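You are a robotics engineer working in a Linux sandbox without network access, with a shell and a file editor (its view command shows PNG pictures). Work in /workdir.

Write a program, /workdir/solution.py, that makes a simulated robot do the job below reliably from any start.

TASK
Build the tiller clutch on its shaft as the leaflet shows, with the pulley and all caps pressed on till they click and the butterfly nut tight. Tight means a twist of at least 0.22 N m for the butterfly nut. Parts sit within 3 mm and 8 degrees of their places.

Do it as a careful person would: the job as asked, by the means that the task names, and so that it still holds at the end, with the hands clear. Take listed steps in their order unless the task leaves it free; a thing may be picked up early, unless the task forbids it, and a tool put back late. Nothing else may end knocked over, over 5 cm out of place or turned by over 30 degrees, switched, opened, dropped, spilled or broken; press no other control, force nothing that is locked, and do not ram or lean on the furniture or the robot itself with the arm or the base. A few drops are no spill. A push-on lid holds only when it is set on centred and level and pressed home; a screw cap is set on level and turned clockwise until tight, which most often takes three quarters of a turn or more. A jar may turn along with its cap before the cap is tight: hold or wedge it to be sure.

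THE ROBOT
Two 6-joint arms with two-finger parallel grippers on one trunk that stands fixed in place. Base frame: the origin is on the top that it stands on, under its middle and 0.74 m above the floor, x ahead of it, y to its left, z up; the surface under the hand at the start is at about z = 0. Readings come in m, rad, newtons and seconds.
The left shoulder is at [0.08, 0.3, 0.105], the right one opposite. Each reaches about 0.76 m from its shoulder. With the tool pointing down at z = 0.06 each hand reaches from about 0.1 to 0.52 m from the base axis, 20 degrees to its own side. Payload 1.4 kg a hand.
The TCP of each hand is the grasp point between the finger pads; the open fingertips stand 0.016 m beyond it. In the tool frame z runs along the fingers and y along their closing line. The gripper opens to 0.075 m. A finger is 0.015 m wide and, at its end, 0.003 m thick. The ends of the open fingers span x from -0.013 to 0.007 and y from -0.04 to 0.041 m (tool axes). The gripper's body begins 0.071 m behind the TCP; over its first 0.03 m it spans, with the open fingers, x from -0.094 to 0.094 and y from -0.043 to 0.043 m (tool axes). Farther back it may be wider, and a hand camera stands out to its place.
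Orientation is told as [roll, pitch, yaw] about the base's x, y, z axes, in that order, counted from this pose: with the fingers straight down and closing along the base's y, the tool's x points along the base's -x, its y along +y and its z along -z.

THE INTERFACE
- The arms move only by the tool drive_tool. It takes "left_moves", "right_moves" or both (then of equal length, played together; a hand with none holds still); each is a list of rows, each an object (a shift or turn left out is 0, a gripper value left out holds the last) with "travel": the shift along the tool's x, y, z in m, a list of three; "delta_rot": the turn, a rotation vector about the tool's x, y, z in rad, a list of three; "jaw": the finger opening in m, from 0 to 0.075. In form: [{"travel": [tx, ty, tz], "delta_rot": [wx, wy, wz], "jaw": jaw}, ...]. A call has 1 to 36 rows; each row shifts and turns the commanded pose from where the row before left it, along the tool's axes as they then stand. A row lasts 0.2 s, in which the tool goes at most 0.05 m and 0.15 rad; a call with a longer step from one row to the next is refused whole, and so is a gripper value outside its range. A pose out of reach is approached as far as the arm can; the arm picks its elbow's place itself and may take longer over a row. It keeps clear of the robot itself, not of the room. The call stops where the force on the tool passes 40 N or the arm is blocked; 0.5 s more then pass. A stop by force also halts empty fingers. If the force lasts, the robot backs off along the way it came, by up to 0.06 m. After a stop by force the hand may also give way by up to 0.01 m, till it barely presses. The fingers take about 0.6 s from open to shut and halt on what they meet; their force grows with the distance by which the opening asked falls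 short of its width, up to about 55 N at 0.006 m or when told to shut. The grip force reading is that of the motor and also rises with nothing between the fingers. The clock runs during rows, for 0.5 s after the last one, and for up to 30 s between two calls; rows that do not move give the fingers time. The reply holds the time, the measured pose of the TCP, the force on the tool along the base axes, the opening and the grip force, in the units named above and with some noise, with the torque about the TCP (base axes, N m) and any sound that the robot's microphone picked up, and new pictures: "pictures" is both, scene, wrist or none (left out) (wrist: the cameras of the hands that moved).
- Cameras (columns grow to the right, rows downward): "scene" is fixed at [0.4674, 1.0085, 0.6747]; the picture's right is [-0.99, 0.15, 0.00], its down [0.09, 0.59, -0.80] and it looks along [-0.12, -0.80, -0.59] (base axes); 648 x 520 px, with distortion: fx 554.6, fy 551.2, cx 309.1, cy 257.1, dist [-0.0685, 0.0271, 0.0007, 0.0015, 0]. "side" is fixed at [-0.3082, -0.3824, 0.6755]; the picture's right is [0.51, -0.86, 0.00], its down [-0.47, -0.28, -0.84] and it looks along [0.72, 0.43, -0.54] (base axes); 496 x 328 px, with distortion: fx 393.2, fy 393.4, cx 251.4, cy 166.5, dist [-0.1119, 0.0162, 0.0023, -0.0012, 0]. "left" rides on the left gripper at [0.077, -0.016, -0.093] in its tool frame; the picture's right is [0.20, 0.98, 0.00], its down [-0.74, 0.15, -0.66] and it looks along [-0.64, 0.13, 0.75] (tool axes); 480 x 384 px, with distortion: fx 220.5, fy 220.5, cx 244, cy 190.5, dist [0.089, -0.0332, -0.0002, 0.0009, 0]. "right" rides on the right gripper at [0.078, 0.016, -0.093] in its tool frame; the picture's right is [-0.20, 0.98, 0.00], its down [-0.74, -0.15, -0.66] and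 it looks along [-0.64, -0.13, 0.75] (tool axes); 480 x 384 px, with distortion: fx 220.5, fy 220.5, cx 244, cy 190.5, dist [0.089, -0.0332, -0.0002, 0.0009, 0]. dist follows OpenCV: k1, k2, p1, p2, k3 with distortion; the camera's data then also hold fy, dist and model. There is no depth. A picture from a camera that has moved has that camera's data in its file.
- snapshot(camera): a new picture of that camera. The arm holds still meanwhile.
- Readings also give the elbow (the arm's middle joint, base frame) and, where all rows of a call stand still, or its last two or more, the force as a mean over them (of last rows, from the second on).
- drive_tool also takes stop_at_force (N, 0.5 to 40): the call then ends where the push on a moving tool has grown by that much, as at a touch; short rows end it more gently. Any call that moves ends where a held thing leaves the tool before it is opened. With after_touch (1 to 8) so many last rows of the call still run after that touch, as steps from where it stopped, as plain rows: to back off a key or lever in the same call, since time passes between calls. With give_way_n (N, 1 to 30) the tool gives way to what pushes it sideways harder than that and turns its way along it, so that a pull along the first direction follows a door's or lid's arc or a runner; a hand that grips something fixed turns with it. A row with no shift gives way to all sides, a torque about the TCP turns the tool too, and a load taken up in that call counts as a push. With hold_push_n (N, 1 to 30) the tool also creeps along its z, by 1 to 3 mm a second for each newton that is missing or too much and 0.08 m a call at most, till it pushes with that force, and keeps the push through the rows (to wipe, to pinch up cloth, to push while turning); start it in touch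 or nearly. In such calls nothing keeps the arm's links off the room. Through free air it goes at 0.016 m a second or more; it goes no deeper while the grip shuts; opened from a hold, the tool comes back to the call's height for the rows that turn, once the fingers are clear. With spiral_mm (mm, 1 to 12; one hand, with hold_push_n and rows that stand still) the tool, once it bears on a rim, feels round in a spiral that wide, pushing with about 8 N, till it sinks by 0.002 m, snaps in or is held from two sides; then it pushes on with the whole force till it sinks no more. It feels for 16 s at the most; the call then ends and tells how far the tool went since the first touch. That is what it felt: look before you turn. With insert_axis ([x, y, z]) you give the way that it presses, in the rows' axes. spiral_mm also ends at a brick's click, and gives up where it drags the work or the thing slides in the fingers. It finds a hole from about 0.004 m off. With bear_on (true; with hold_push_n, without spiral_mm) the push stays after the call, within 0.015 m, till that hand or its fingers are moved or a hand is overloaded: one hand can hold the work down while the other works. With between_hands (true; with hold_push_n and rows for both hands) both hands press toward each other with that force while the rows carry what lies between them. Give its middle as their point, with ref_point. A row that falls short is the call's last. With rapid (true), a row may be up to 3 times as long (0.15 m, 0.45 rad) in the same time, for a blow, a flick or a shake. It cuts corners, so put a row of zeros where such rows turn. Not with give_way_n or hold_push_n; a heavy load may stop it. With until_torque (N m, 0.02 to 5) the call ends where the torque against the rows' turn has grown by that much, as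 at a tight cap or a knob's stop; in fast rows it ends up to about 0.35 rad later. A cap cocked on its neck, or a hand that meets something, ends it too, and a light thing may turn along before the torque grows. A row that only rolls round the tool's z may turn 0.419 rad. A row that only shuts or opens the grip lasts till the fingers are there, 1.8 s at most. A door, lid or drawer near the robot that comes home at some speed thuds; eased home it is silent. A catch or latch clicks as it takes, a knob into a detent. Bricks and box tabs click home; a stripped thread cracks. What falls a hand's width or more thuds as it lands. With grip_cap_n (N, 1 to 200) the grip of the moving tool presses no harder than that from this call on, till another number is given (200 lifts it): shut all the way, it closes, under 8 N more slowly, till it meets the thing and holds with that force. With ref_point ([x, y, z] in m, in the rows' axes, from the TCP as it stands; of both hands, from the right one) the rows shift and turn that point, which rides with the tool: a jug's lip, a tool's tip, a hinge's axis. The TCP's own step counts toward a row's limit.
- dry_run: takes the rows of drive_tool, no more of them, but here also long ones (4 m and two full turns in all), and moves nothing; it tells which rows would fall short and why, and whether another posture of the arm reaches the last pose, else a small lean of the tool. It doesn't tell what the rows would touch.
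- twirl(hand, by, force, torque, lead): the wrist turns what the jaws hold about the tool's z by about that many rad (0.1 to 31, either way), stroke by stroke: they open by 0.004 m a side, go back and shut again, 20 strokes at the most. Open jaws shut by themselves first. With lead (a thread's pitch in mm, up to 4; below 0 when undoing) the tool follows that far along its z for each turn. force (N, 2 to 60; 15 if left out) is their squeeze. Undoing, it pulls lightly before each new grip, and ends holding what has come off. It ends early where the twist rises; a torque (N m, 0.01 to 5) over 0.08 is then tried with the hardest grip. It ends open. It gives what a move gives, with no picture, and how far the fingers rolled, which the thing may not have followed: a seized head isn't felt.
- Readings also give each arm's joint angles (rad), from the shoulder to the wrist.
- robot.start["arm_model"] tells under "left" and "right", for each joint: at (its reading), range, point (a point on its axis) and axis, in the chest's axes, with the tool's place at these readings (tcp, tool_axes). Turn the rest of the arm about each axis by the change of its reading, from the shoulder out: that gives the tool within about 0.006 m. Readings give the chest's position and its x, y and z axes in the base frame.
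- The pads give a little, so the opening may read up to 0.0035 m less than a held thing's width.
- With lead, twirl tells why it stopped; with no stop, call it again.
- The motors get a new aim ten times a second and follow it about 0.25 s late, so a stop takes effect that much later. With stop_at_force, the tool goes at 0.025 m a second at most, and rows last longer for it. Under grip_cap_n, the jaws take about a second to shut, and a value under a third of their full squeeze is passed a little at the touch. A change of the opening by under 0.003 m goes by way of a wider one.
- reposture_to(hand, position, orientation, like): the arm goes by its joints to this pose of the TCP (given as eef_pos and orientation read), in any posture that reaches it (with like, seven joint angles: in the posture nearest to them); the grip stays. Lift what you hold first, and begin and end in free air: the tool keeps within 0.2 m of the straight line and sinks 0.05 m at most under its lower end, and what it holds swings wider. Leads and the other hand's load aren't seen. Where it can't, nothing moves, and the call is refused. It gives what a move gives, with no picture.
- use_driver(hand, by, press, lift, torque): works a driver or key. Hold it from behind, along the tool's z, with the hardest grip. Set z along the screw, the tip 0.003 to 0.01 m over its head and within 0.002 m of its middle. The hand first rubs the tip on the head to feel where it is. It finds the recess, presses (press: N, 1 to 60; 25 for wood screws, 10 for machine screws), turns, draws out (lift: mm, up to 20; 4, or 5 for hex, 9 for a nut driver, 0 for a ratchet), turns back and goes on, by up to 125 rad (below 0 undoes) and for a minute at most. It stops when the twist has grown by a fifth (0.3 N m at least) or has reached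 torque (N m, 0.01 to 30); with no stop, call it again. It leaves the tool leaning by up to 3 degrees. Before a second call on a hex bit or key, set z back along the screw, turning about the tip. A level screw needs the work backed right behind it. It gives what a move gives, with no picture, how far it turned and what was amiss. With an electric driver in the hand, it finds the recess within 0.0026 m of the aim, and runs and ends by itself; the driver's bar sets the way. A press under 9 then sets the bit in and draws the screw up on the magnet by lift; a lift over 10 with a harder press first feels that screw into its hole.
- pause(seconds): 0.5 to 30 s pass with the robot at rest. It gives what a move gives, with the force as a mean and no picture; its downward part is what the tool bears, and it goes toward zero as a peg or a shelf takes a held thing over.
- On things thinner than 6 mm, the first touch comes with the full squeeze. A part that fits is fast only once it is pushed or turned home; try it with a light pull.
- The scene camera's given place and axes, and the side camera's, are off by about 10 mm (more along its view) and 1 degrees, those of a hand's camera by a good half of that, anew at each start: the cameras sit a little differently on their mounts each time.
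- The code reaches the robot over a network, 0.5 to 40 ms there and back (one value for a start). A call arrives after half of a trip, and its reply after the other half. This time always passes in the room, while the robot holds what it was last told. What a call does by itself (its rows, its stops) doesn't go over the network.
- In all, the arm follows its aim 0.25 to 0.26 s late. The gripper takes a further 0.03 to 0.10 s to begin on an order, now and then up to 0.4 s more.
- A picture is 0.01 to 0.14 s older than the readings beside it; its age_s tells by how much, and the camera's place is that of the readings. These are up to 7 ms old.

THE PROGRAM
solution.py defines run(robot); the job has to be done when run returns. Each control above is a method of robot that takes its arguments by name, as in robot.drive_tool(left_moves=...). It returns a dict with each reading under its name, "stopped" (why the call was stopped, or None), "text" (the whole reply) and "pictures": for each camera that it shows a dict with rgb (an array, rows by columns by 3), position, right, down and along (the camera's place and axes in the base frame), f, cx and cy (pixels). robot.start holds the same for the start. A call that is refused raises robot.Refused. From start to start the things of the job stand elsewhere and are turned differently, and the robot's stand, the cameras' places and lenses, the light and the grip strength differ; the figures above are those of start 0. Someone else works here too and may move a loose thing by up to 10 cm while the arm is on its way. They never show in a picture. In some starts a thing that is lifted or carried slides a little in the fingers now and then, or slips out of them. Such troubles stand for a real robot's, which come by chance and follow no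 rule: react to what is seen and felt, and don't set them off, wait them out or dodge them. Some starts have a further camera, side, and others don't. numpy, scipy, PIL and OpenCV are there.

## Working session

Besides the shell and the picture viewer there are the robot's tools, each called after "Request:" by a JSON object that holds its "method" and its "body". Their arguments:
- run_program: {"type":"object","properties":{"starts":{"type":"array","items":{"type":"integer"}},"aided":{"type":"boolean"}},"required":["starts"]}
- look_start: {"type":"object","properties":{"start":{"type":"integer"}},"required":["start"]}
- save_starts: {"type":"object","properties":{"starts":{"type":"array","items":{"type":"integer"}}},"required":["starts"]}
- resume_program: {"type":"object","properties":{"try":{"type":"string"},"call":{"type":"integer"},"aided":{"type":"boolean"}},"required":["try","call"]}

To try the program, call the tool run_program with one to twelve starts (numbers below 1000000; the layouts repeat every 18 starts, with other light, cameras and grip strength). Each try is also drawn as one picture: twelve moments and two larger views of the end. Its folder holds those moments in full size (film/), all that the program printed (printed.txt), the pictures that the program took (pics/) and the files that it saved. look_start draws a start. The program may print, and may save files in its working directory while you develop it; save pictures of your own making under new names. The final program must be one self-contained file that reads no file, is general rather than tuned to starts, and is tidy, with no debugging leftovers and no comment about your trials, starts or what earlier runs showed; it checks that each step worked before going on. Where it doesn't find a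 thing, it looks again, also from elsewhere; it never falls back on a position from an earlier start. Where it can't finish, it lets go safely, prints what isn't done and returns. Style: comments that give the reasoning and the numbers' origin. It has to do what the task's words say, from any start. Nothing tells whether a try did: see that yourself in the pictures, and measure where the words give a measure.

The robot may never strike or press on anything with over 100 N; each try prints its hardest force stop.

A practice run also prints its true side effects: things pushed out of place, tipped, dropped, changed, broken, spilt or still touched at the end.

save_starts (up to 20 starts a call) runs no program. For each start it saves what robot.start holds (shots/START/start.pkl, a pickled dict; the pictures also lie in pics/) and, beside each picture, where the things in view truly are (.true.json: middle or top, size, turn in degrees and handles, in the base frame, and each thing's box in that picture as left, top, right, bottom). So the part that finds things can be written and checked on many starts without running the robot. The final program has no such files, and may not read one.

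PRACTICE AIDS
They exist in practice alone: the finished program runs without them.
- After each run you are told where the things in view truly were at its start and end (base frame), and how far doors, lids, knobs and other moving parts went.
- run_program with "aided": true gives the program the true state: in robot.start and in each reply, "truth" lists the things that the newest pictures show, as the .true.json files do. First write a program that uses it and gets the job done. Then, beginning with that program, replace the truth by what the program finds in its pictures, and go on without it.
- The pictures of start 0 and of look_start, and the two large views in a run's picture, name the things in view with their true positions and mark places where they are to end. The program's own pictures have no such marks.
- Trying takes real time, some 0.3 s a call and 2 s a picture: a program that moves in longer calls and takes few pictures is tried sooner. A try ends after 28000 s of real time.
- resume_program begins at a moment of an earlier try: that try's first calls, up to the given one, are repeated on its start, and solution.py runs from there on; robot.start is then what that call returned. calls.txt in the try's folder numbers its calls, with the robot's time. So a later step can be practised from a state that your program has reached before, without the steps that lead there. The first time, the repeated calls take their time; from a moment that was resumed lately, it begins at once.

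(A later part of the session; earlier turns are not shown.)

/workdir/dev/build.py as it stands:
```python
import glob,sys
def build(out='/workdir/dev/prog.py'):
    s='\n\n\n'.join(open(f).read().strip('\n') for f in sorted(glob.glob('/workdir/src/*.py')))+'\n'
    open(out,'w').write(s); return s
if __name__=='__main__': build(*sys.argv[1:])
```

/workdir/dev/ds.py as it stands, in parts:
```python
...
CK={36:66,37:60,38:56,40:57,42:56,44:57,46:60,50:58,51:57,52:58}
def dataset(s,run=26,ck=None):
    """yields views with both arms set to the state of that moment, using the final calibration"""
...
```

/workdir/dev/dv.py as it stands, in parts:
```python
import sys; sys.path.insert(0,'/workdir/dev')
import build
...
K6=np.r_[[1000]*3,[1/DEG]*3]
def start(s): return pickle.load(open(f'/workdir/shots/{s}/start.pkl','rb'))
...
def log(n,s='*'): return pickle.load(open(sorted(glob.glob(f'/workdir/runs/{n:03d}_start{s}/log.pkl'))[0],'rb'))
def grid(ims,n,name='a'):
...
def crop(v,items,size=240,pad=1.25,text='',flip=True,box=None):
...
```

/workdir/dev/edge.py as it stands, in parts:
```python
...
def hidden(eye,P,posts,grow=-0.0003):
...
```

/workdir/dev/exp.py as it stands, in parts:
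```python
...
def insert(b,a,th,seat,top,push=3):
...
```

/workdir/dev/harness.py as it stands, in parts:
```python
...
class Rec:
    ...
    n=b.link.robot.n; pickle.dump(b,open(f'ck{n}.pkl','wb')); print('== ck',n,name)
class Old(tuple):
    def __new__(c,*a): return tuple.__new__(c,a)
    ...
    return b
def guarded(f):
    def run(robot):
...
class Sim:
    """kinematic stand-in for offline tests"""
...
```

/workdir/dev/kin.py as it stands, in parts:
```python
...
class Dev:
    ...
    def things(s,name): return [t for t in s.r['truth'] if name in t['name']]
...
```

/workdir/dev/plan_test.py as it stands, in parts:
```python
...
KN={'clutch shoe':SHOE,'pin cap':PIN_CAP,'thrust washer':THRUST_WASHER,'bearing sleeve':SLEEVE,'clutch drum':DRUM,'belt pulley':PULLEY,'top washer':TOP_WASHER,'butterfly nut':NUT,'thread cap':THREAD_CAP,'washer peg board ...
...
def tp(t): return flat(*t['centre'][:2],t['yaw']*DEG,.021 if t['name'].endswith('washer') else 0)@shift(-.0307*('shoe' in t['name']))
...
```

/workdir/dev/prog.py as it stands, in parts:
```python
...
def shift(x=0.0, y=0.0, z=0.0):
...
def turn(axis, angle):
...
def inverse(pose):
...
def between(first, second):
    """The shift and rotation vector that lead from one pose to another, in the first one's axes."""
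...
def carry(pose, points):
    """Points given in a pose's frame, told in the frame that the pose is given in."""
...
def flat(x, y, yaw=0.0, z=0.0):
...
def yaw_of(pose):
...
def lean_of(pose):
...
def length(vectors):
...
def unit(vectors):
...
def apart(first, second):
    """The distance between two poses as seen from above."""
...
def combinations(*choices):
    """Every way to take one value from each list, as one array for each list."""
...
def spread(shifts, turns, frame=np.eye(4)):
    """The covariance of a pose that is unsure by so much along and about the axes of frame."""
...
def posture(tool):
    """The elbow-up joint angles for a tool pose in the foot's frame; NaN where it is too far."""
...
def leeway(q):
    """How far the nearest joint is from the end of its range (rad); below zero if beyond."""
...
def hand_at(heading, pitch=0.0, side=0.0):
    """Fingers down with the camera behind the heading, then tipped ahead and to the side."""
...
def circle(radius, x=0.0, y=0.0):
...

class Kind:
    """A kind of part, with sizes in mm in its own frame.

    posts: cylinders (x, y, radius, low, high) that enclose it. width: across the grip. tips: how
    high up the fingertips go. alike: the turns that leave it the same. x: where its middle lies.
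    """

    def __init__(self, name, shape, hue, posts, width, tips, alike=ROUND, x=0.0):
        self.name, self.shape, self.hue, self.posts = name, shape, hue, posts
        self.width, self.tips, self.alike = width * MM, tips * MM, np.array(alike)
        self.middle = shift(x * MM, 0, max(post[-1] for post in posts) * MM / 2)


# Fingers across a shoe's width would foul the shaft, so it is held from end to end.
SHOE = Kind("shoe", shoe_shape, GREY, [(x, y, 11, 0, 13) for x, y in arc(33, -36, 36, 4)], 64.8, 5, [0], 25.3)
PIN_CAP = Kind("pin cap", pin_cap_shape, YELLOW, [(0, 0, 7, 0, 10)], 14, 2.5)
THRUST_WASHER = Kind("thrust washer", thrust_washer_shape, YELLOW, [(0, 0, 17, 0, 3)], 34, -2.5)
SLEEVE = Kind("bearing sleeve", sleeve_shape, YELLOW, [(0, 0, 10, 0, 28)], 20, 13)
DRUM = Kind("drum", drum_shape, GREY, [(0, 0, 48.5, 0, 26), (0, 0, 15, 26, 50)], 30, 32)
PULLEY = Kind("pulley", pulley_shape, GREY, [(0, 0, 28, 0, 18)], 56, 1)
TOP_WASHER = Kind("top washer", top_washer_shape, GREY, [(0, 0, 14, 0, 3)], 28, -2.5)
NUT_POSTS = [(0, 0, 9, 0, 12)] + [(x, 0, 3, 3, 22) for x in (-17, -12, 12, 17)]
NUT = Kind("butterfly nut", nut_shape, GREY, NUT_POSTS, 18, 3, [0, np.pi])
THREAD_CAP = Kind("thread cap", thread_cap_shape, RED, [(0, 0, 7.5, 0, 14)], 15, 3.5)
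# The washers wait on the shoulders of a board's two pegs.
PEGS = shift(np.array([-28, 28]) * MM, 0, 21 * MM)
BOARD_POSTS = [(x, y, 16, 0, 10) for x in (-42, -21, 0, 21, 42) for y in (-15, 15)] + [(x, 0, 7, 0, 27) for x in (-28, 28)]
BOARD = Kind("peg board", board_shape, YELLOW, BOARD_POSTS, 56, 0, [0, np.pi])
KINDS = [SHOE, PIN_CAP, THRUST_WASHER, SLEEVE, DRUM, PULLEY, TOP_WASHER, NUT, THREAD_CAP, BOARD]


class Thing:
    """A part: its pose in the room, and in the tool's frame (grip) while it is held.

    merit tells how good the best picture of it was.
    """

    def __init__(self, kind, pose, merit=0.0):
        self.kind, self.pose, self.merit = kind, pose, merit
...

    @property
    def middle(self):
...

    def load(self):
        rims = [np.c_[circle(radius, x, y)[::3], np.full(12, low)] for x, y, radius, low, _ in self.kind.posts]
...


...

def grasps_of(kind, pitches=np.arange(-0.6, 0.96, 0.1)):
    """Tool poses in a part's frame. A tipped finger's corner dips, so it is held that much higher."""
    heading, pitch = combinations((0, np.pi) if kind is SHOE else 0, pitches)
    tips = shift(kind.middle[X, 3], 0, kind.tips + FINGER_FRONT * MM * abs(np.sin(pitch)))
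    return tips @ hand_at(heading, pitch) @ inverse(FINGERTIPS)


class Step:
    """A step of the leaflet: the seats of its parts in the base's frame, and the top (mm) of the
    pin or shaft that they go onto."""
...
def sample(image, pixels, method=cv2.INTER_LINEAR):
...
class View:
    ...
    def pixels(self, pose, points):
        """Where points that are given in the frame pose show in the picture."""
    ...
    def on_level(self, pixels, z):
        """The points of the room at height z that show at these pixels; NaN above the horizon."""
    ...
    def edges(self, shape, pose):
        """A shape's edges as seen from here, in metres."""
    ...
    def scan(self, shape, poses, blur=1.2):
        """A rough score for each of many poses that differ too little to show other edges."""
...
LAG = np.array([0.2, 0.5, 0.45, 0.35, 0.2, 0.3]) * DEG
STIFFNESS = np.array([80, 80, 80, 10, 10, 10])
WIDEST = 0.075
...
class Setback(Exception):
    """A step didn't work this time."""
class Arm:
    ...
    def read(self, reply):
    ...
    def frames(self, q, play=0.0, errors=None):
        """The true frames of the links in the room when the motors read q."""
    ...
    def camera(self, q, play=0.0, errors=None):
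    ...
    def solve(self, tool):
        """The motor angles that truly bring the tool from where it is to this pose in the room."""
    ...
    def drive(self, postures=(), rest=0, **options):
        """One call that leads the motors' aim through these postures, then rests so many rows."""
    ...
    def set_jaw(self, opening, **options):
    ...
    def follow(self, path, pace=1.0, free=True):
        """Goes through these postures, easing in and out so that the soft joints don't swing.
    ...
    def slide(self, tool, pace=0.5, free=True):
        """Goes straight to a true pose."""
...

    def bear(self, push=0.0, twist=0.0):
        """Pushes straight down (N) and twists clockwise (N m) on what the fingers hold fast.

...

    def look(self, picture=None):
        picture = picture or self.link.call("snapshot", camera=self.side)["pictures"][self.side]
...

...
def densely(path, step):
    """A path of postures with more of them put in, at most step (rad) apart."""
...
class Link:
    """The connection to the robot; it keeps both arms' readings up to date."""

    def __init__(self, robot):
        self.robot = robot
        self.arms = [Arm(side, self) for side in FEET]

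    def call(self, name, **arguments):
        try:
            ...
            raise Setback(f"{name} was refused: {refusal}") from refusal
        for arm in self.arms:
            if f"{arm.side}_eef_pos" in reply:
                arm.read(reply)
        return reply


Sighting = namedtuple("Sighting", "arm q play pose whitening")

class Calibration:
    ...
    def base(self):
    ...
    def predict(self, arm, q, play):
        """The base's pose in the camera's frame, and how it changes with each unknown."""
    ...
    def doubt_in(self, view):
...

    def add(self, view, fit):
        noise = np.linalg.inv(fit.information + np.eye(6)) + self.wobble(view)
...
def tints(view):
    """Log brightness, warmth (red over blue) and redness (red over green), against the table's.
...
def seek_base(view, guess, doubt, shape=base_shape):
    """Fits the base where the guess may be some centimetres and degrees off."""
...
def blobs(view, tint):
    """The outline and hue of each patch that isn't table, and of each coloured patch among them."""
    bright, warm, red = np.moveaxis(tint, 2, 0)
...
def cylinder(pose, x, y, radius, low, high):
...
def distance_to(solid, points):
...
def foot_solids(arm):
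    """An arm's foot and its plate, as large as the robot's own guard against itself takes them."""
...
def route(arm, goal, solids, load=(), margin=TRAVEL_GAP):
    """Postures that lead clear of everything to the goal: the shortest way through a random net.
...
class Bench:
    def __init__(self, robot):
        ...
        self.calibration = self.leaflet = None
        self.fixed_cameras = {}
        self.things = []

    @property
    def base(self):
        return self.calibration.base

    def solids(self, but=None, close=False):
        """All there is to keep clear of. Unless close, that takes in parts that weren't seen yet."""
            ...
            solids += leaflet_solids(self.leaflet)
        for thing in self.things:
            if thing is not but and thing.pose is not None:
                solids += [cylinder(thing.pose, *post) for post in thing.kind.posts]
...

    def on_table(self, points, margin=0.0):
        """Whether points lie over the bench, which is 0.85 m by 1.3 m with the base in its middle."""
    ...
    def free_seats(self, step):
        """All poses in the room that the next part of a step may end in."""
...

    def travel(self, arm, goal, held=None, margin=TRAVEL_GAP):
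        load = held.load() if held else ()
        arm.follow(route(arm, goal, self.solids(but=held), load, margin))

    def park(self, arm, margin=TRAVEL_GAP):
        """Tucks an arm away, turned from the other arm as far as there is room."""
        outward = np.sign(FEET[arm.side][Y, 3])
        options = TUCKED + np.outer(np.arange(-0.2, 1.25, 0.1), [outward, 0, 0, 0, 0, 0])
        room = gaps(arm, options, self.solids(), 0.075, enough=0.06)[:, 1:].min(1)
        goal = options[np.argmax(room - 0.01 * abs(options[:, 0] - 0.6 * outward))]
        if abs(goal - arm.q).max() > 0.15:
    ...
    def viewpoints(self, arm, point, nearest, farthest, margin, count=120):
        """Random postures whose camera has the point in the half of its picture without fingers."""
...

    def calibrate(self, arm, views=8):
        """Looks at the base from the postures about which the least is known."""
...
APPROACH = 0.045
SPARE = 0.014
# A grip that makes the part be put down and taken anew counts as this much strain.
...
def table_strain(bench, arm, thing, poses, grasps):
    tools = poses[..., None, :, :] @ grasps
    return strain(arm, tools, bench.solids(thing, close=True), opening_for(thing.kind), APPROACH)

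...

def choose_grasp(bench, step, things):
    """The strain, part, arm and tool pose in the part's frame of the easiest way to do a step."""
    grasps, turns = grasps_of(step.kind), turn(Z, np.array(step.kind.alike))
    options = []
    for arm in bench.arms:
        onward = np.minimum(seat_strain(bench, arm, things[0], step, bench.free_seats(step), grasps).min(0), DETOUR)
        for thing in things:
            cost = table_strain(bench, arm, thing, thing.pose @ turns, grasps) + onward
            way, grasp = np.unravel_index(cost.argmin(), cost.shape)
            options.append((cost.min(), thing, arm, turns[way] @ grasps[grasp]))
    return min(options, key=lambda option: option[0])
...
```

View /workdir/view/a.png

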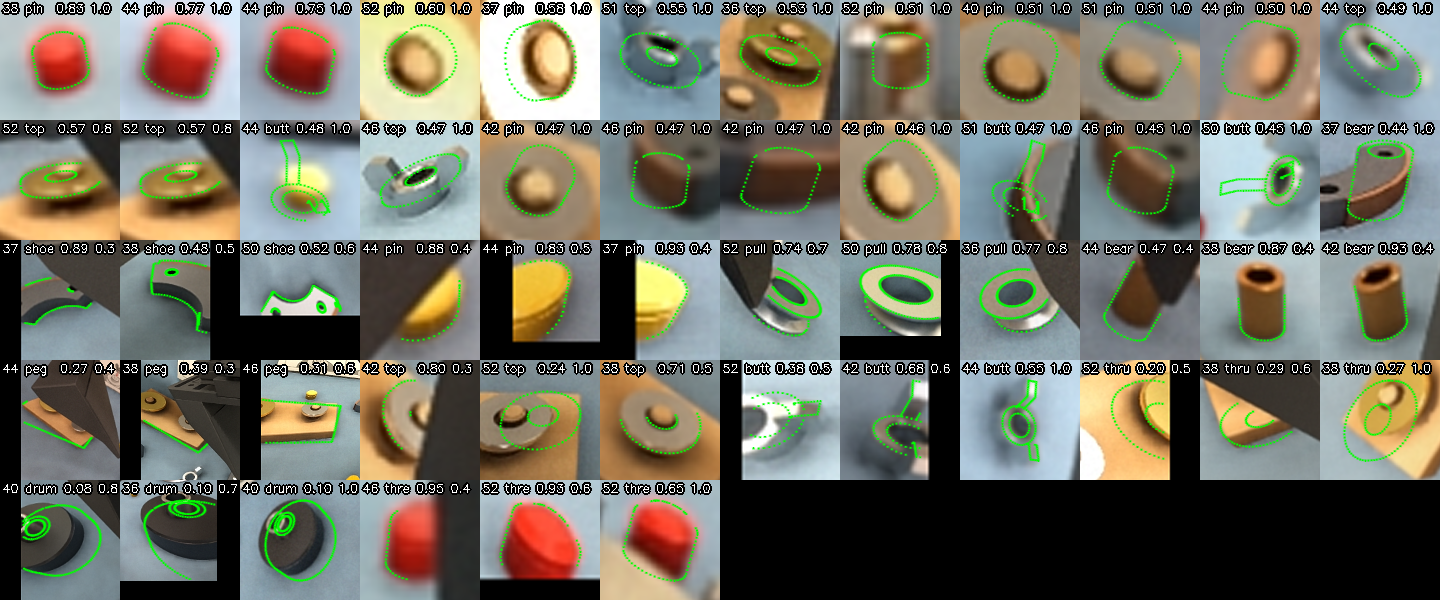

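```bash
cd /workdir && python3 - <<'EOF'
import re
def sub(f,a,b,n=1):
    s=open('/workdir/src/'+f).read(); assert a in s,(f,a); open('/workdir/src/'+f,'w').write(s.replace(a,b) if n==0 else s.replace(a,b,n))
open('/workdir/dev/ed.py','w').write('''import glob
def F(f): return glob.glob('/workdir/src/'+f+'*')[0]
def sub(f,a,b,n=1):
    s=open(F(f)).read(); assert a in s,(f,a); open(F(f),'w').write(s.replace(a,b) if n==0 else s.replace(a,b,n))
def span(f,a,z,b):
    """replace from a up to (not including) z; z=None: to the end"""
    s=open(F(f)).read(); i=s.index(a); j=s.index(z,i+1) if z else len(s); open(F(f),'w').write(s[:i]+b+s[j:])
''')
import sys; sys.path.insert(0,'/workdir/dev')
from ed import *
span('27','class Kind','class Thing','''class Kind:
    """A kind of part, with sizes in mm in its own frame.

    par: the usual score of its shape in a clear picture. posts: cylinders (x, y, radius, low,
    high) that enclose it. width: across the grip. tips: how high up the fingertips go. alike: the
    turns that leave it the same. x: where its middle lies.
    """

    def __init__(self, name, shape, par, hue, posts, width, tips, alike=ROUND, x=0.0):
        self.name, self.shape, self.par, self.hue, self.posts = name, shape, par, hue, posts
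        self.width, self.tips, self.alike = width * MM, tips * MM, np.array(alike)
        self.middle = shift(x * MM, 0, max(post[-1] for post in posts) * MM / 2)

    def outline(self, eye):
        """Its shape against any background."""
        return self.shape(eye) * [1, 1, 1, 1, 1, 1, 0]


SHOE_POSTS = [(x, y, 11, 0, 13) for x, y in arc(33, -36, 36, 4)]
NUT_POSTS = [(0, 0, 9, 0, 12)] + [(x, 0, 3, 3, 22) for x in (-17, -12, 12, 17)]
BOARD_POSTS = [(x, y, 16, 0, 10) for x in (-42, -21, 0, 21, 42) for y in (-15, 15)] + [(x, 0, 7, 0, 27) for x in (-28, 28)]
# The washers wait on the shoulders of the board's two pegs.
PEGS = shift(np.array([-28, 28]) * MM, 0, 21 * MM)

# Fingers across a shoe's width would foul the shaft, so it is held from end to end.
SHOE = Kind("shoe", shoe_shape, 0.73, GREY, SHOE_POSTS, 64.8, 5, [0], 25.3)
PIN_CAP = Kind("pin cap", pin_cap_shape, 0.86, YELLOW, [(0, 0, 7, 0, 10)], 14, 2.5)
THRUST_WASHER = Kind("thrust washer", thrust_washer_shape, 0.68, YELLOW, [(0, 0, 17, 0, 3)], 34, -2.5)
SLEEVE = Kind("bearing sleeve", sleeve_shape, 0.72, YELLOW, [(0, 0, 10, 0, 28)], 20, 13)
DRUM = Kind("drum", drum_shape, 0.7, GREY, [(0, 0, 48.5, 0, 26), (0, 0, 15, 26, 50)], 30, 32)
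PULLEY = Kind("pulley", pulley_shape, 0.72, GREY, [(0, 0, 28, 0, 18)], 56, 1)
TOP_WASHER = Kind("top washer", top_washer_shape, 0.7, GREY, [(0, 0, 14, 0, 3)], 28, -2.5)
NUT = Kind("butterfly nut", nut_shape, 0.66, GREY, NUT_POSTS, 18, 3, [0, np.pi])
THREAD_CAP = Kind("thread cap", thread_cap_shape, 0.86, RED, [(0, 0, 7.5, 0, 14)], 15, 3.5)
BOARD = Kind("peg board", board_shape, 0.6, YELLOW, BOARD_POSTS, 56, 0, [0, np.pi])


''')
sub('27','''    def load(self):''','''    def move_to(self, pose):
        """Takes a new pose, of those that look alike the one nearest to the old."""
        poses = pose @ turn(Z, self.kind.alike)
        self.pose = poses[length(between(self.pose, poses)[:, 3:]).argmin()]

    def solids(self):
        return [cylinder(self.pose, *post) for post in self.kind.posts]

    def load(self):''')
span('27','def grasps_of',None,'''def grasps_of(kind, pitches=np.arange(-0.6, 0.96, 0.1)):
    """Tool poses in a part's frame.

    A tipped finger's corner dips and falls behind, so it is held that much higher and farther on.
    """
    heading, pitch = combinations((0, np.pi) if kind is SHOE else 0, pitches)
    tipped = shift(5 * MM * np.sin(pitch), 0, FINGER_FRONT * MM * abs(np.sin(pitch))) @ hand_at(0, pitch)
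    return flat(kind.middle[X, 3], 0, heading, kind.tips) @ tipped @ inverse(FINGERTIPS)
''')
sub('40','STIFFNESS = np.array([80, 80, 80, 10, 10, 10])','STIFFNESS = np.array([80, 80, 80, 40, 15, 15])')
span('40','    def bear(','    def look(','''    def give(self, q, push):
        """How far beyond postures to aim for the fingertips to push straight down (N).

        Aiming straight below would also push sideways, since the wrist is the softest joint.
        """
        heights = (self.frames(q[..., None, :] + 1e-5 * np.eye(7, 6))[-1] @ shift(z=0.01))[..., Z, 3]
        return push * (heights[..., 6:] - heights[..., :6]) / 1e-5 / STIFFNESS

    def bear(self, push=0.0):
        """Pushes straight down on what the fingers hold; with no push, takes the strain out of the arm."""
        aims = [posture(inverse(FEET[self.side]) @ self.aim), self.q + self.bias + self.give(self.q, push)]
        self.drive(densely(np.array(aims), 0.02)[1:], rest=2)

''')
sub('40','''        self.arms = [Arm(side, self) for side in FEET]
''','''        self.arms = [Arm(side, self) for side in FEET]
        self.clicks = 0
''')
sub('40','''                arm.read(reply)
        return reply''','''                arm.read(reply)
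        # A part snaps as it takes, and pops if it comes off again.
        sounds = str(reply.get("heard"))
        self.clicks += sounds.count("snap") - sounds.count("pop")
        return reply''')
sub('40','it keeps both arms\' readings up to date.','it keeps both arms\' readings up to date and counts the clicks.')
EOF
cat > src/55_spotting.py <<'EOF'
# Farther from a hand's camera than this, a pin cap is under 8 pixels wide.
SIGHT = 0.4
# The table as a map, as far as the arms reach.
CELL = 0.005
CELLS = np.dstack(np.meshgrid(np.arange(-0.2, 0.9, CELL), np.arange(-0.95, 0.95, CELL), 0, indexing="ij"))


def cells_from(point):
    return length(CELLS[..., :2] - point[:2])


def not_table(tint):
    """Shiny sides mirror the table's blue, but the drum's are darker than any shadow."""
    return (tint[..., 1] > 0.1) | (tint[..., 0] < -1.0)


def bare_cells(view, tint):
    """The cells that a picture shows to be empty for 15 mm around."""
    bare = cv2.erode(~not_table(tint) * view.clear, np.ones((3, 3)))
    bare = sample(bare, view.pixels(np.eye(4), CELLS), cv2.INTER_NEAREST)
    bare[length(CELLS - view.pose[:3, 3]) > 2.5 * MM * view.focal[0]] = 0
    return cv2.erode(bare, np.ones((7, 7))) > 0


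def patches(view, tint):
    """The outline and hue of each patch that isn't table, and of each coloured patch among them."""
    for mask in (not_table(tint), tint[..., 1] > 0.6):
        mask = cv2.morphologyEx(mask * view.clear, cv2.MORPH_CLOSE, np.ones((3, 3)))
        count, labels, sizes, _ = cv2.connectedComponentsWithStats(mask)
        for label in range(1, count):
            if 15 < sizes[label, cv2.CC_STAT_AREA] < mask.size / 5:
                patch = labels == label
                _, warm, red = np.percentile(tint[patch], 70, axis=0)
                hue = RED if red > 0.55 and red > 0.6 * warm else YELLOW if warm > 0.65 else GREY
                yield cv2.convexHull(np.float32(np.argwhere(patch)[:, ::-1]))[:, 0], hue


def rests_of(kind):
    """The poses that a part may have on the table, but for its place."""
    return turn(Z, np.arange(0, 2 * np.pi / len(kind.alike), 15 * DEG))


def refit(view, kind, guess, reach):
    """A resting part as the picture shows it, up to reach (m) from the guess.

    Its merit is 1 for the usual score with nothing hidden.
    """
    step = 1.2 * length((guess - view.pose)[:3, 3]) / view.focal[0]
    steps = np.arange(-(reach // step), reach / step) * step
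    poses = shift(*combinations(steps, steps)) @ guess
    doubt = spread([0.02, 0.02, 0], [0, 0, 0.15], inverse(guess) @ shift(*(guess @ kind.middle)[:3, 3]))
    fit = view.fit(kind.shape, guess, doubt, (3, 2, 2), poses[view.scan(kind.shape, poses).argmax()])
    shown = fit.count / len(view.edges(kind.shape, fit.pose))
    return Thing(kind, fit.pose, fit.score * shown / kind.par)


def recognise(view, outline, hue, rests):
    """The part that explains a patch best, out of kinds with their resting poses; or None."""
    centre = (outline.min(0) + outline.max(0)) / 2
    guesses = []
    for kind in (kind for kind in rests if kind.hue == hue):
        for rest in rests[kind]:
            middle = (rest @ kind.middle)[:3, 3]
            pose = shift(*(view.on_level(centre, middle[Z])[0] - middle)) @ rest
            own = cv2.convexHull(np.float32(view.pixels(pose, view.edges(kind.shape, pose)[:, :3])))[:, 0]
            miss = centre - (own.min(0) + own.max(0)) / 2
            shared = cv2.intersectConvexConvex(own + miss, outline)[0]
            pose = shift(*(view.on_level(centre + miss, middle[Z])[0] - middle)) @ rest
            size = np.ptp(own, axis=0).max() * length((pose - view.pose)[:3, 3]) / view.focal[0]
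            guesses.append((shared / (cv2.contourArea(own) + cv2.contourArea(outline) - shared), kind, pose, size))
    guesses = sorted((guess for guess in guesses if guess[0] > 0.35 and guess[3] < 0.3), key=lambda guess: -guess[0])
    return best_of(refit(view, kind, pose, 3 * MM + size / 6) for _, kind, pose, size in guesses[:6])


def best_of(things):
    return max(things, key=lambda thing: thing.merit, default=None)


def washers_on(view, board):
    return [best_of(refit(view, kind, peg, 5 * MM) for kind in (THRUST_WASHER, TOP_WASHER)) for peg in board.pose @ PEGS]
EOF
python3 - <<'EOF'
import sys; sys.path.insert(0,'/workdir/dev')
from ed import *
span('70','        self.fixed_cameras = {}','    @property','''        self.things = []
        self.rests = {kind: rests_of(kind) for kind in (SHOE, PIN_CAP, SLEEVE, DRUM, PULLEY, NUT, THREAD_CAP, BOARD)}
        # For each cell of the map: how likely a part is to be there, and how often it was looked at.
        self.chance, self.looks = np.ones(CELLS.shape[:2]), np.zeros(CELLS.shape[:2])

''')
span('70','        for thing in self.things:\n            if thing is not but','    def on_table','''        return solids + [solid for thing in self.things if thing not in but for solid in thing.solids()]

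    def loose(self, kind=None):
        return [thing for thing in self.things if not thing.fitted and kind in (None, thing.kind)]

''')
sub('70','def solids(self, but=None, close=False)','def solids(self, but=(), close=False)')
span('70','    def travel(','    def park(','''    def travel(self, arm, goal, held=None, margin=TRAVEL_GAP):
        if leeway(goal) < 0:
            raise Setback(f"the {arm.side} arm can't reach there")
        arm.follow(route(arm, goal, self.solids(but=[held]), held.load() if held else (), margin))

    def make_way_for(self, arm):
        self.park(next(other for other in self.arms if other is not arm))
        arm.jaw = WIDEST

''')
sub('70','''        for arm in self.arms:
            self.calibrate(arm)
            self.park(arm)
''','''        for name in fits:
            self.notice(views[name])
        for arm in self.arms:
            self.make_way_for(arm)
            self.calibrate(arm)
''')
span('70','    def calibrate(',None,'''    def calibrate(self, arm, count=8):
        """Looks at the base from the postures about which the least is known."""
        views = []
        for _ in range(2 * count):
            sure = len(views) >= 2
            q = self.viewpoints(arm, self.base[:3, 3] + [0, 0, 0.035], 0.19, 0.45, 0.03 if sure else 0.05)
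            try:
                self.travel(arm, q[self.calibration.news(arm, q).argmax()], margin=TRAVEL_GAP if sure else 0.035)
            except Setback as setback:
                print(setback)
                continue
            view = arm.look()
            fit = seek_base(view, self.base, 4 * self.calibration.doubt_in(view) + spread(3 * MM, 0.5 * DEG))
            if fit.score > 0.42 and fit.count > 250:
                self.calibration.add(view, fit)
                views.append(view)
            if len(views) == count:
                break
        else:
            raise Setback(f"the {arm.side} hand's camera can't make out the base")
        for view in views:
            view.pose = arm.camera(view.q, view.play)
            self.notice(view)

    def notice(self, view):
        """Brings what is known of the loose parts up to date from a picture."""
        tint, eye = tints(view), view.pose[:3, 3]
        bare = bare_cells(view, tint)
        for thing in self.loose():
            if bare.flat[cells_from(thing.middle[:3, 3]).argmin()]:
                self.forget(thing)
        self.chance[bare] = np.minimum(self.chance[bare], 1) * 0.05
        screens = self.solids(but=self.loose(), close=True) + [solid for arm in self.arms for solid in foot_solids(arm)]
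        explained = []
        for outline, hue in patches(view, tint):
            centre = outline.mean(0)
            ray = np.linspace(eye, view.on_level(centre, 0.01)[0], 100)
            if (
                not self.on_table(ray)[-1]
                or min(distance_to(solid, ray).min() for solid in screens) < 0
                or any(cv2.pointPolygonTest(other, centre.tolist(), False) > 0 for other in explained)
            ):
                continue
            thing = recognise(view, outline, hue, self.rests) if length(ray[-1] - eye) < SIGHT else None
            if thing and thing.merit > SURE:
                explained.append(outline)
                for found in [thing] + (washers_on(view, thing) if thing.kind is BOARD else []):
                    self.enter(found, length(ray[-1] - eye))
            else:
                self.chance[cells_from(ray[-1]) < 0.015] = 30

    def enter(self, found, distance):
        """Notes a part. Two can't be in one place, so there the nearer and clearer sight of it wins."""
        if found.merit < SURE:
            return
        found.merit -= distance
        for thing in self.loose():
            if (thing.kind is BOARD) == (found.kind is BOARD) and apart(thing.middle, found.middle) < 0.018:
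                if found.merit > thing.merit:
                    thing.kind, thing.merit = found.kind, found.merit
                    thing.move_to(found.pose)
                return
        self.things.append(found)

    def forget(self, thing):
        """A part isn't where it was; most likely it is somewhere near."""
        self.things.remove(thing)
        self.chance += 0.02 + 3 * np.exp(-((cells_from(thing.middle[:3, 3]) / 0.12) ** 2))
        self.looks[:] = 0

    def look_at(self, point):
        """A look from close by and as steeply as can be, by the nearer arm if it can get there."""
        for arm in sorted(self.arms, key=lambda arm: length(FEET[arm.side][:3, 3] - point)):
            self.make_way_for(arm)
            q = self.viewpoints(arm, point, 0.17, SIGHT, TRAVEL_GAP)
            if len(q):
                sight = arm.camera(q)[:, :3, 3] - point
                self.travel(arm, q[np.argmin(length(sight) - 0.3 * unit(sight)[:, Z] + 0.03 * length(q - arm.q))])
                return self.notice(arm.look())

    def search(self, wanted, looks):
        """Looks where a part is likeliest to be, till there are as many loose ones as wanted."""
        points = CELLS.reshape(-1, 3) + [0, 0, 5 * MM]
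        reach = np.min([cells_from(foot[:3, 3]) for foot in FEET.values()], 0)
        within = self.on_table(CELLS) & (reach < 0.8)
        for _ in range(looks):
            if all(len(self.loose(kind)) >= count for kind, count in wanted.items()):
                return
            taken = self.solids(close=True) + [solid for arm in self.arms for solid in foot_solids(arm)]
            free = np.min([distance_to(solid, points) for solid in taken], 0).reshape(within.shape)
            promise = self.chance * within * np.clip(free / 0.03, 0, 1) ** 2 * 0.1**self.looks
            point = points[cv2.GaussianBlur(promise, (0, 0), 5).argmax()]
            self.looks[cells_from(point) < 0.06] += 1
            print("search", point[:2].round(2), [k.name for k, c in wanted.items() if len(self.loose(k)) < c])  #D
            try:
                self.look_at(point)
            except Setback as setback:
                print(setback)

    def base_in(self, view):
        """The base as this picture shows it, which takes out what the arm's model errs by here."""
        posts = []
        for thing in self.things:
            for x, y, radius, low, high in thing.kind.posts:
                x, y, z = carry(inverse(self.base) @ thing.pose, [[x * MM, y * MM, low * MM]])[0] / MM
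                posts.append((x, y, radius + 1.5, z, z + high - low))
        fit = view.fit(partial(base_shape, posts=posts), self.base, 4 * self.calibration.doubt_in(view), (3, 2, 2))
        note("base", view, partial(base_shape, posts=posts), self.base, fit)  #D
        return fit.pose if fit.score > 0.4 else self.base


# Wrong shapes get up to 0.75 of a part's usual score.
SURE = 0.8
''')
sub('40','''    def add(self, view, fit):''','''    def news(self, arm, q):
        """How much a sight of the base from each posture would tell; from 0.2 m it is good to 0.4 mm."""
        poses, gain = self.predict(arm, q, np.zeros(6))
        columns, far = self.columns(arm), length(poses[:, :3, 3])[:, None] / 0.2
        gain = gain / np.where(np.arange(6) < 3, 0.4 * MM * far**2, 0.12 * DEG * far)[..., None]
        return np.linalg.slogdet(np.eye(6) + gain @ self.doubt[np.ix_(columns, columns)] @ np.swapaxes(gain, 1, 2))[1]

    def add(self, view, fit):''')
sub('80','bench.solids(thing, close=True)','bench.solids([thing], close=True)',0)
sub('80','SPARE = 0.014','SPARE = 0.016')
sub('80','def choose_grasp(bench, step, things):','def choose_grasp(bench, step, things, whim=0.0):')
sub('80','''of the easiest way to do a step."""''','''of the easiest way to do a step.

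    With some whim, a way that has failed isn't simply chosen again.
    """''')
sub('80','''grasps) + onward
            way''','''grasps) + onward
            cost += whim * bench.random.uniform(size=cost.shape)
            way''')
EOF
cat > src/05_debug.py <<'EOF'
def note(*args):  #D
    pass  #D
EOF
cat > src/85_handling.py <<'EOF'
# --------------------------------------------------------------------------------------------
# Handling the parts.
# --------------------------------------------------------------------------------------------

# Where to aim a part that catches on its pin, in turn. Play and chamfers forgive about 0.8 mm.
NUDGES = np.r_[np.zeros((2, 2)), circle(1.3)[::6], circle(2.6)[::3]] * MM


class Errand:
    """One arm's work on one part."""

    def __init__(self, bench, arm, thing, step):
        self.bench, self.arm, self.thing, self.step = bench, arm, thing, step
        self.kind = thing.kind

    def tool_for(self, pose, height=0.0):
        """The tool's pose that has the held part so high over a pose."""
        return shift(z=height) @ pose @ inverse(self.thing.grip)

    def miss(self, pose):
        """How far the held part's middle is from where it would be at a pose."""
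        return ((self.arm.tool @ self.thing.grip - pose) @ self.kind.middle)[:3, 3]

    def confirm(self):
        """A last look before reaching down, as someone may have moved the part."""
        bench, thing = self.bench, self.thing
        view, before = self.arm.look(), thing.middle
        bench.notice(view)
        if thing not in bench.loose(self.kind):
            raise Setback(f"the {self.kind.name} is no longer there")
        seen = refit(view, self.kind, thing.pose, 0.018)
        note("confirm", view, self.kind.shape, thing.pose, Fit(seen.pose, 0, 0, seen.merit, 0))  #D
        if seen.merit < 0.55:
            bench.forget(thing)
            raise Setback(f"the {self.kind.name} doesn't show where it was")
        thing.move_to(seen.pose)
        if apart(thing.middle, before) > 0.008 or length(between(before, thing.middle)[3:]) > 10 * DEG:
            raise Setback(f"the {self.kind.name} lies differently than it seemed")

    def take(self, grasp):
        """Picks the part up, with the tool at the pose grasp in the part's frame."""
        arm, thing = self.arm, self.thing
        self.bench.make_way_for(arm)
        self.bench.travel(arm, arm.solve(shift(z=APPROACH) @ thing.pose @ grasp))
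        self.confirm()
        tool = thing.pose @ grasp
        arm.jaw = opening_for(self.kind)
        arm.slide(shift(z=0.02) @ tool)
        arm.slide(tool, 0.2)
        arm.set_jaw(0, grip_cap_n=200)
        note("closed", (between(tool, arm.tool)[:3] / MM).round(1), arm.opening)  #D
        # The fingers centre what they close on.
        thing.grip = shift(y=-(inverse(arm.tool) @ thing.middle)[Y, 3]) @ inverse(arm.tool) @ thing.pose
        arm.slide(shift(z=APPROACH) @ tool)
        self.check_grip()

    def holds(self):
        """The pads give, so the opening reads up to 3.5 mm under the part's width."""
        return abs(self.arm.opening + 1.2 * MM - self.kind.width) < 2.8 * MM

    def check_grip(self):
        """Looks how the part sits in the fingers. Gives the picture."""
        arm, thing = self.arm, self.thing
        if not self.holds():
            raise Setback(f"the {self.kind.name} isn't in the fingers as it should be")
        view, guess = arm.look(), arm.tool @ thing.grip
        level = self.kind.middle @ turn(Z, yaw_of(inverse(thing.grip)))
        fit = view.fit(self.kind.outline, guess, spread([3 * MM, 0.5 * MM, 1 * MM], [0.01, 0.04, 0.02], level), (4, 3, 2, 2))
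        note("grip", view, self.kind.outline, guess, fit)  #D
        thing.pose, thing.grip = fit.pose, inverse(arm.tool) @ fit.pose
        return view

    def let_go(self, pose, rise):
        self.arm.bear()
        self.arm.set_jaw(opening_for(self.kind, SPARE / 2))
        self.thing.pose, self.thing.grip = pose, None
        self.arm.slide(shift(z=rise) @ self.arm.tool)

    def put_down(self):
        """Sets the part on a free spot of the table, to be taken anew."""
        cost, spot = choose_spot(self.bench, self.arm, self.thing, self.step)
        if not np.isfinite(cost):
            raise Setback(f"there is no place to put the {self.kind.name} down")
        self.bench.travel(self.arm, self.arm.solve(self.tool_for(spot, APPROACH)), self.thing)
        self.arm.slide(self.tool_for(spot, 0.012))
        self.arm.slide(self.tool_for(spot, -2 * MM), 0.2, free=False)
        self.thing.merit = 0
        self.let_go(spot, APPROACH)

    def feed(self, seat, aside):
        """Lowers the part in short steps, so that it never presses hard, as far as it goes."""
        while True:
            goal = max(self.miss(seat)[Z] - 0.01, -2 * MM)
            self.arm.slide(shift(*aside) @ self.tool_for(seat, goal), 0.15, free=False)
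            if not self.holds():
                raise Setback(f"the {self.kind.name} has left the fingers")
            if not 0.5 * MM < self.miss(seat)[Z] < goal + 4 * MM or goal <= -2 * MM:
                return self.miss(seat)[Z]

    def press(self, clicks):
        """Presses harder and harder till the count of clicks is reached; they take about 12 N."""
        for push in (10, 16, 22):
            if self.bench.link.clicks < clicks:
                self.arm.bear(push)
        self.arm.bear()
        return self.bench.link.clicks >= clicks

    def install(self, seat):
        """Brings the held part over its seat and down onto it, and lets go."""
        bench, arm, thing, step = self.bench, self.arm, self.thing, self.step
        clicks, over = bench.link.clicks + 1, step.rise + HOVER
        bench.travel(arm, arm.solve(self.tool_for(seat, over + 0.01)), thing)
        arm.slide(self.tool_for(seat, over), 0.2)
        seat = bench.base_in(self.check_grip()) @ inverse(bench.base) @ seat
        arm.slide(self.tool_for(seat, step.rise + 4 * MM), 0.2)
        trim = np.zeros(2)
        for nudge in NUDGES:
            height = self.feed(seat, nudge + trim)
            note("fed", (self.miss(seat) / MM).round(1), arm.force)  #D
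            trim = np.clip(trim + 0.7 * (nudge - self.miss(seat)[:2]), -3 * MM, 3 * MM)
            if height < step.slack and (not step.clicks or self.press(clicks)):
                break
            arm.slide(self.tool_for(seat, height + 8 * MM), 0.3, free=False)
        else:
            raise Setback(f"the {self.kind.name} doesn't go on")
        note("seated", (self.miss(seat) / MM).round(1))  #D
        thing.fitted = True
        self.let_go(seat, over - self.miss(seat)[Z])

    def height_seen(self):
        """Looks how high over its seat the fitted part is, and how it is turned."""
        view, thing = self.arm.look(), self.thing
        seat = self.bench.base_in(view) @ inverse(self.bench.base) @ thing.pose
        heights = shift(z=np.arange(-3, 12) * MM)
        fits = []
        for yaw in np.arange(0, np.pi, 10 * DEG) if self.kind is NUT else [0]:
            poses = seat @ turn(Z, yaw) @ heights
            guess = poses[view.scan(self.kind.outline, poses).argmax()]
            fits.append(view.fit(self.kind.outline, guess, spread([0.4 * MM, 0.4 * MM, 2 * MM], [0.01, 0.01, 0.05]), (2, 2)))
        fit = max(fits, key=lambda fit: fit.score)
        note("verify", view, self.kind.outline, seat, fit)  #D
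        thing.pose = thing.pose @ turn(Z, yaw_of(inverse(seat) @ fit.pose))
        return (fit.pose - seat)[Z, 3]

    def recover(self):
        """After a setback: gets the hand clear, and the part back on the table or off the list."""
        arm, thing = self.arm, self.thing
        arm.bear()
        clear = SHAFT_TOP * MM + HOVER if apart(arm.tool, self.bench.base) < 0.07 else APPROACH
        rise = clear - (arm.tool @ (FINGERTIPS if thing.grip is None else thing.grip))[Z, 3]
        if rise > 0:
            arm.slide(shift(z=rise) @ arm.tool, free=False)
        if thing.grip is not None:
            thing.pose = arm.tool @ thing.grip
            if arm.opening > 1.5 * MM:
                self.put_down()
            else:
                self.bench.forget(thing)
EOF
cat > src/87_nut.py <<'EOF'
# --------------------------------------------------------------------------------------------
# The butterfly nut. Over the shaft the hand can't always point straight down, so it swings
# round the shaft as it is, stroke by stroke. Closing fingers turn the nut to a grip on its hub
# or on its wing tips, however it stands.
# --------------------------------------------------------------------------------------------

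# The wings span 39 mm.
CLEAR_OF_WINGS = 0.054
THREAD_PITCH = 1.5 * MM
# The nut runs with 0.04 N m. Readings err by up to 0.1 N m, hence the margin over 0.22 N m.
SEATED, TIGHT = 0.15, 0.38
STROKE_ROWS = 25


def choose_stroke(bench, nut):
    """The arm and tool poses of the longest clockwise stroke round the nut, half a turn at most."""
    headings = -np.arange(2 * STROKE_ROWS) * np.pi / STROKE_ROWS
    tools = (nut.pose @ turn(Z, headings))[:, None] @ grasps_of(NUT)
    strokes = (np.arange(len(headings))[:, None] + np.arange(STROKE_ROWS + 1)) % len(headings)
    options = []
    for arm in bench.arms:
        cost = np.maximum.accumulate(strain(arm, tools, bench.solids([nut], close=True), CLEAR_OF_WINGS, 0.02)[strokes], 1)
        merit = np.arange(STROKE_ROWS + 1)[:, None] - cost
        first, rows, grasp = np.unravel_index(merit.argmax(), merit.shape)
        options.append((merit.max(), arm, tools[strokes[first, : rows + 1], grasp]))
    return max(options, key=lambda option: option[0])[1:]


def tighten(bench, nut, step):
    arm, stroke = choose_stroke(bench, nut)
    errand = Errand(bench, arm, nut, step)
    middle = len(stroke) // 2
    over = shift(z=step.rise + HOVER) @ stroke[middle]
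    bench.make_way_for(arm)
    bench.travel(arm, arm.solve(over))
    height = max(errand.height_seen(), 0)
    arm.jaw = CLEAR_OF_WINGS
    arm.slide(shift(z=height) @ stroke[middle])
    squeeze, torque = 20, SEATED
    for _ in range(40):
        path = arm.solve(shift(z=height) @ stroke)
        arm.follow(path[length(path - arm.q).argmin() :: -1])
        arm.set_jaw(0, grip_cap_n=squeeze)
        stopped = arm.drive((path + arm.bias + arm.give(path, 3))[1:], until_torque=torque)
        note("stroke", len(stroke), arm.opening, arm.force, arm.torque, stopped[:60])  #D
        arm.bear()
        arm.set_jaw(CLEAR_OF_WINGS)
        height = max(height - THREAD_PITCH * len(stroke) / STROKE_ROWS / 2, 0)
        if "torque" in stopped:
            if torque == TIGHT:
                break
            squeeze, torque = 200, TIGHT
    else:
        raise Setback("the butterfly nut doesn't come tight")
    at = length(path - arm.q).argmin()
    arm.follow(path[np.linspace(at, middle, abs(at - middle) + 1).astype(int)])
    arm.jaw = WIDEST
    arm.slide(over)
    if errand.height_seen() > 3 * MM:
        raise Setback("the butterfly nut has jammed short of its seat")
EOF
cat > src/90_run.py <<'EOF'
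# --------------------------------------------------------------------------------------------
# The job.
# --------------------------------------------------------------------------------------------


def fit_part(bench, step):
    """Gets one part of a step onto its seat, with a fresh start after each setback."""
    for attempt in range(8):
        bench.search({step.kind: 1}, 25)
        if not bench.loose(step.kind):
            raise Setback(f"no {step.kind.name} is to be seen")
        cost, thing, arm, grasp = choose_grasp(bench, step, bench.loose(step.kind), 0.3 * attempt)
        note("plan", step.kind.name, arm.side, round(cost, 1), round(np.pi - lean_of(grasp), 1), thing.pose[:2, 3].round(3))  #D
        if not np.isfinite(cost):
            raise Setback(f"the {step.kind.name} is out of reach")
        errand = Errand(bench, arm, thing, step)
        try:
            errand.take(grasp)
            seats = bench.free_seats(step)
            costs = seat_strain(bench, arm, thing, step, seats, inverse(thing.grip))[:, 0]
            if costs.min() > DETOUR + 2 * attempt:
                errand.put_down()
            else:
                errand.install(seats[costs.argmin()])
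                errand.height_seen()
        except Setback as setback:
            print(setback)
            errand.recover()
        if thing.fitted:
            return thing
    raise Setback(f"the {step.kind.name} didn't go on in eight attempts")


def run(robot):
    bench = Bench(robot)
    bench.get_bearings()
    bench.search({step.kind: len(step.seats) for step in STEPS}, 20)
    for step in STEPS:
        for _ in step.seats:
            thing = fit_part(bench, step)
        if step.kind is NUT:
            tighten(bench, thing, step)
    for arm in bench.arms:
        bench.park(arm)
EOF
cat > src/28_steps.py <<'EOF'
class Step:
    """A step of the leaflet: the seats of its parts in the base's frame.

    In mm: their height, the top of the pin or shaft that they go onto, and how far above the seat
    a part that is properly on may come to a halt before it is pressed or screwed (slack).
    """

    def __init__(self, kind, height, top, slack=3.5, places=((0, 0),), yaws=0, clicks=False):
        self.kind, self.clicks = kind, clicks
        self.seats = flat(*np.transpose(places) * MM, np.multiply(yaws, DEG), height * MM)
        self.rise, self.slack = (top - height) * MM, slack * MM


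STEPS = [
    Step(SHOE, ROTOR_TOP, PIVOT_TOP, yaws=SHOE_ANGLES),
    Step(PIN_CAP, 57.6, PIVOT_TOP, 5, places=PIVOT_PINS, clicks=True),
    Step(THRUST_WASHER, COLLAR_TOP, SHAFT_TOP),
    Step(SLEEVE, 68, SHAFT_TOP),
    Step(DRUM, 45, SHAFT_TOP),
    Step(PULLEY, 71, SHAFT_TOP, 12, clicks=True),
    Step(TOP_WASHER, 96.3, SHAFT_TOP),
    Step(NUT, 99.3, SHAFT_TOP, 14),
    Step(THREAD_CAP, 113, SHAFT_TOP, 7, clicks=True),
]
# A part is brought in this far over the top of its pin.
HOVER = 0.012
EOF
cat > dev/full.py <<'EOF'
from harness import *
NAMES={'shoe':'clutch shoe','drum':'clutch drum','pulley':'belt pulley'}
S=dict(rec=None,kind=None,b=None); IM=[]; NOTES=[]
def near_truth():
    b,rec=S['b'],S['rec']; a=S.get('arm'); T=[t for t in rec.log[-1].get('truth',[]) if t['name']==NAMES.get(S['kind'],S['kind'])]
    if not T or not a: return ''
    p=[x for x in b.arms if x.side==a][0].tool[:3,3]; t=min(T,key=lambda t:length(t['centre']-p)); return f"T{np.round(np.array(t['centre'])*1000).astype(int)} y{t['yaw']:.0f} t{t.get('tilt')}"
def note(tag,*a):
    if tag=='plan': S['kind'],S['arm']=a[:2]
    if a and isinstance(a[0],View):
        v,sh,g,f=a; im=crop(v,[(sh,f.pose)],150,1.0 if tag=='base' else 1.7,text=f"{S['rec'].n} {tag} {f.score:.2f}"); IM.append(im); NOTES.append((S['rec'].n,tag,S['kind'],g,f.pose,f.score,im,v.pose,v.arm.tool,v.arm.side,np.packbits(v.clear)))
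        a=(np.round(between(g,f.pose)*K6,1),round(f.score,2))
    print(' ' if tag!='plan' else '',S['rec'].n,tag,*a,near_truth() if tag not in('base','plan') else '',file=S['f'],flush=True)
def say(*a): print(S['rec'].n,'!',*a,file=S['f'],flush=True); (a[0]!='search' and a[0]!='leaflet') and print(S['rec'].n,*a)
prog.note=note; prog.print=say
def ck(b,name):
    n=S['rec'].n; pickle.dump(b,open(f'ck{n}.pkl','wb')); print('== ck',n,name,round(S['rec'].log[-1].get('clock',0)),file=S['f'],flush=True)
def job(b,upto=None):
    for step in STEPS:
        while sum(t.fitted and t.kind is step.kind for t in b.things)<len(step.seats): ck(b,step.kind.name); fit_part(b,step)
        if step.kind is NUT and not getattr(b,'tight',0): ck(b,'tighten'); S['kind']=NUT.name; S['arm']='left'; tighten(b,[t for t in b.things if t.fitted and t.kind is NUT][0],step); b.tight=1
        if step.kind is upto: return
    ck(b,'done')
    for a in b.arms: b.park(a)
    print('DONE clicks',b.link.clicks)
def main(resume=None,body=job):
    def run(robot):
        rec=S['rec']=Rec(robot); S['f']=open('trace.txt','w'); NOTES.clear()
        try:
            if resume: b=S['b']=restore(rec,*resume)
            else:
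                b=S['b']=Bench(rec); b.get_bearings(); ck(b,'bearings'); b.search({s.kind:len(s.seats) for s in STEPS},20)
            body(b)
        except Setback as e: say('GAVE UP',e)
        except Exception: say(traceback.format_exc()[-600:])
        pickle.dump(rec.log,open('log.pkl','wb')); pickle.dump(NOTES,open('notes.pkl','wb'))
    return run
EOF
python3 - <<'EOF'
s=open('/workdir/dev/harness.py').read()
s=s[:s.index('class Old')]+'''def kind_named(n): return {k.name:k for k in vars(prog).values() if isinstance(k,Kind)}[n]
Kind.__reduce__=lambda k:(kind_named,(k.name,))
def restore(rec,run,n):
    b=pickle.load(open(glob.glob(f'/workdir/runs/{run}*/ck{n}.pkl')[0],'rb')); b.link.robot=rec
    if rec: rec.n=n
    return b
'''+s[s.index('def guarded'):]
open('/workdir/dev/harness.py','w').write(s)
EOF
cat > dev/t13.py <<'EOF'
from ds import *
ims=[]
for s in CK:
    b,V,T=dataset(s); n=Bench(Sim(start(0))); b.rests,b.chance,b.looks=n.rests,n.chance,n.looks; TT=[Thing(KN[t['name']],tp(t)) for t in T if t['name'] in KN]; t0=time.time()
    for v in V: b.notice(v)
    m=lambda x,L:any(y.kind is x.kind and apart(x.middle,y.middle)<.03 for y in L)
    print(s,round(time.time()-t0),len(b.things),'missing',[x.kind.name for x in TT if not m(x,b.things)],'false',[(x.kind.name,x.pose[:2,3],x.merit) for x in b.things if not m(x,TT)])
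    P=np.array([(x.middle[:2,3],y.middle[:2,3]) for x in TT for y in b.things if m(x,[y])]); P-=P.mean(0); z=P@[1,1j]; k=(z[:,0]*z[:,1].conj()).sum()/(abs(z[:,1])**2).sum(); print('   ',np.sort(abs(z[:,0]-z[:,1]*k/abs(k)))[-6:]*1000,round(abs(k),4))
    ims.append(np.uint8(np.clip(np.log10(b.chance*b.on_table(CELLS)+1e-3)+3,0,4.5)*56)[::-1,::-1])
grid(ims[:8],4)
EOF
python3 dev/t13.py
```

```text
36 8 13 missing ['thread cap'] false []
    [ 2.37  2.87  3.28  4.12  4.27 13.61] 0.9927
37 6 13 missing ['bearing sleeve'] false []
    [1.7  1.89 1.98 2.29 2.43 3.1 ] 0.998
38 8 15 missing [] false []
    [ 2.31  2.58  2.66  3.23  4.31 21.99] 0.9914
40 6 13 missing ['shoe'] false []
    [1.17 1.28 1.36 1.84 3.39 3.67] 0.9963
42 7 14 missing ['pin cap'] false []
    [ 2.28  2.56  3.3   3.33  3.7  21.69] 0.9924
44 7 14 missing [] false []
    [1.79 2.07 2.22 2.51 2.64 3.37] 0.9987
46 7 15 missing [] false []
    [ 2.    2.7   2.82  3.21  6.77 18.83] 0.9922
50 7 13 missing ['pin cap'] false []
    [ 3.43  3.85  3.85  3.95  4.99 29.61] 0.9989
51 8 13 missing ['pin cap'] false []
    [1.47 1.71 1.73 2.05 2.17 2.31] 0.9979
52 8 14 missing [] false []
    [1.6  1.8  1.83 2.16 2.27 2.61] 0.9985
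```

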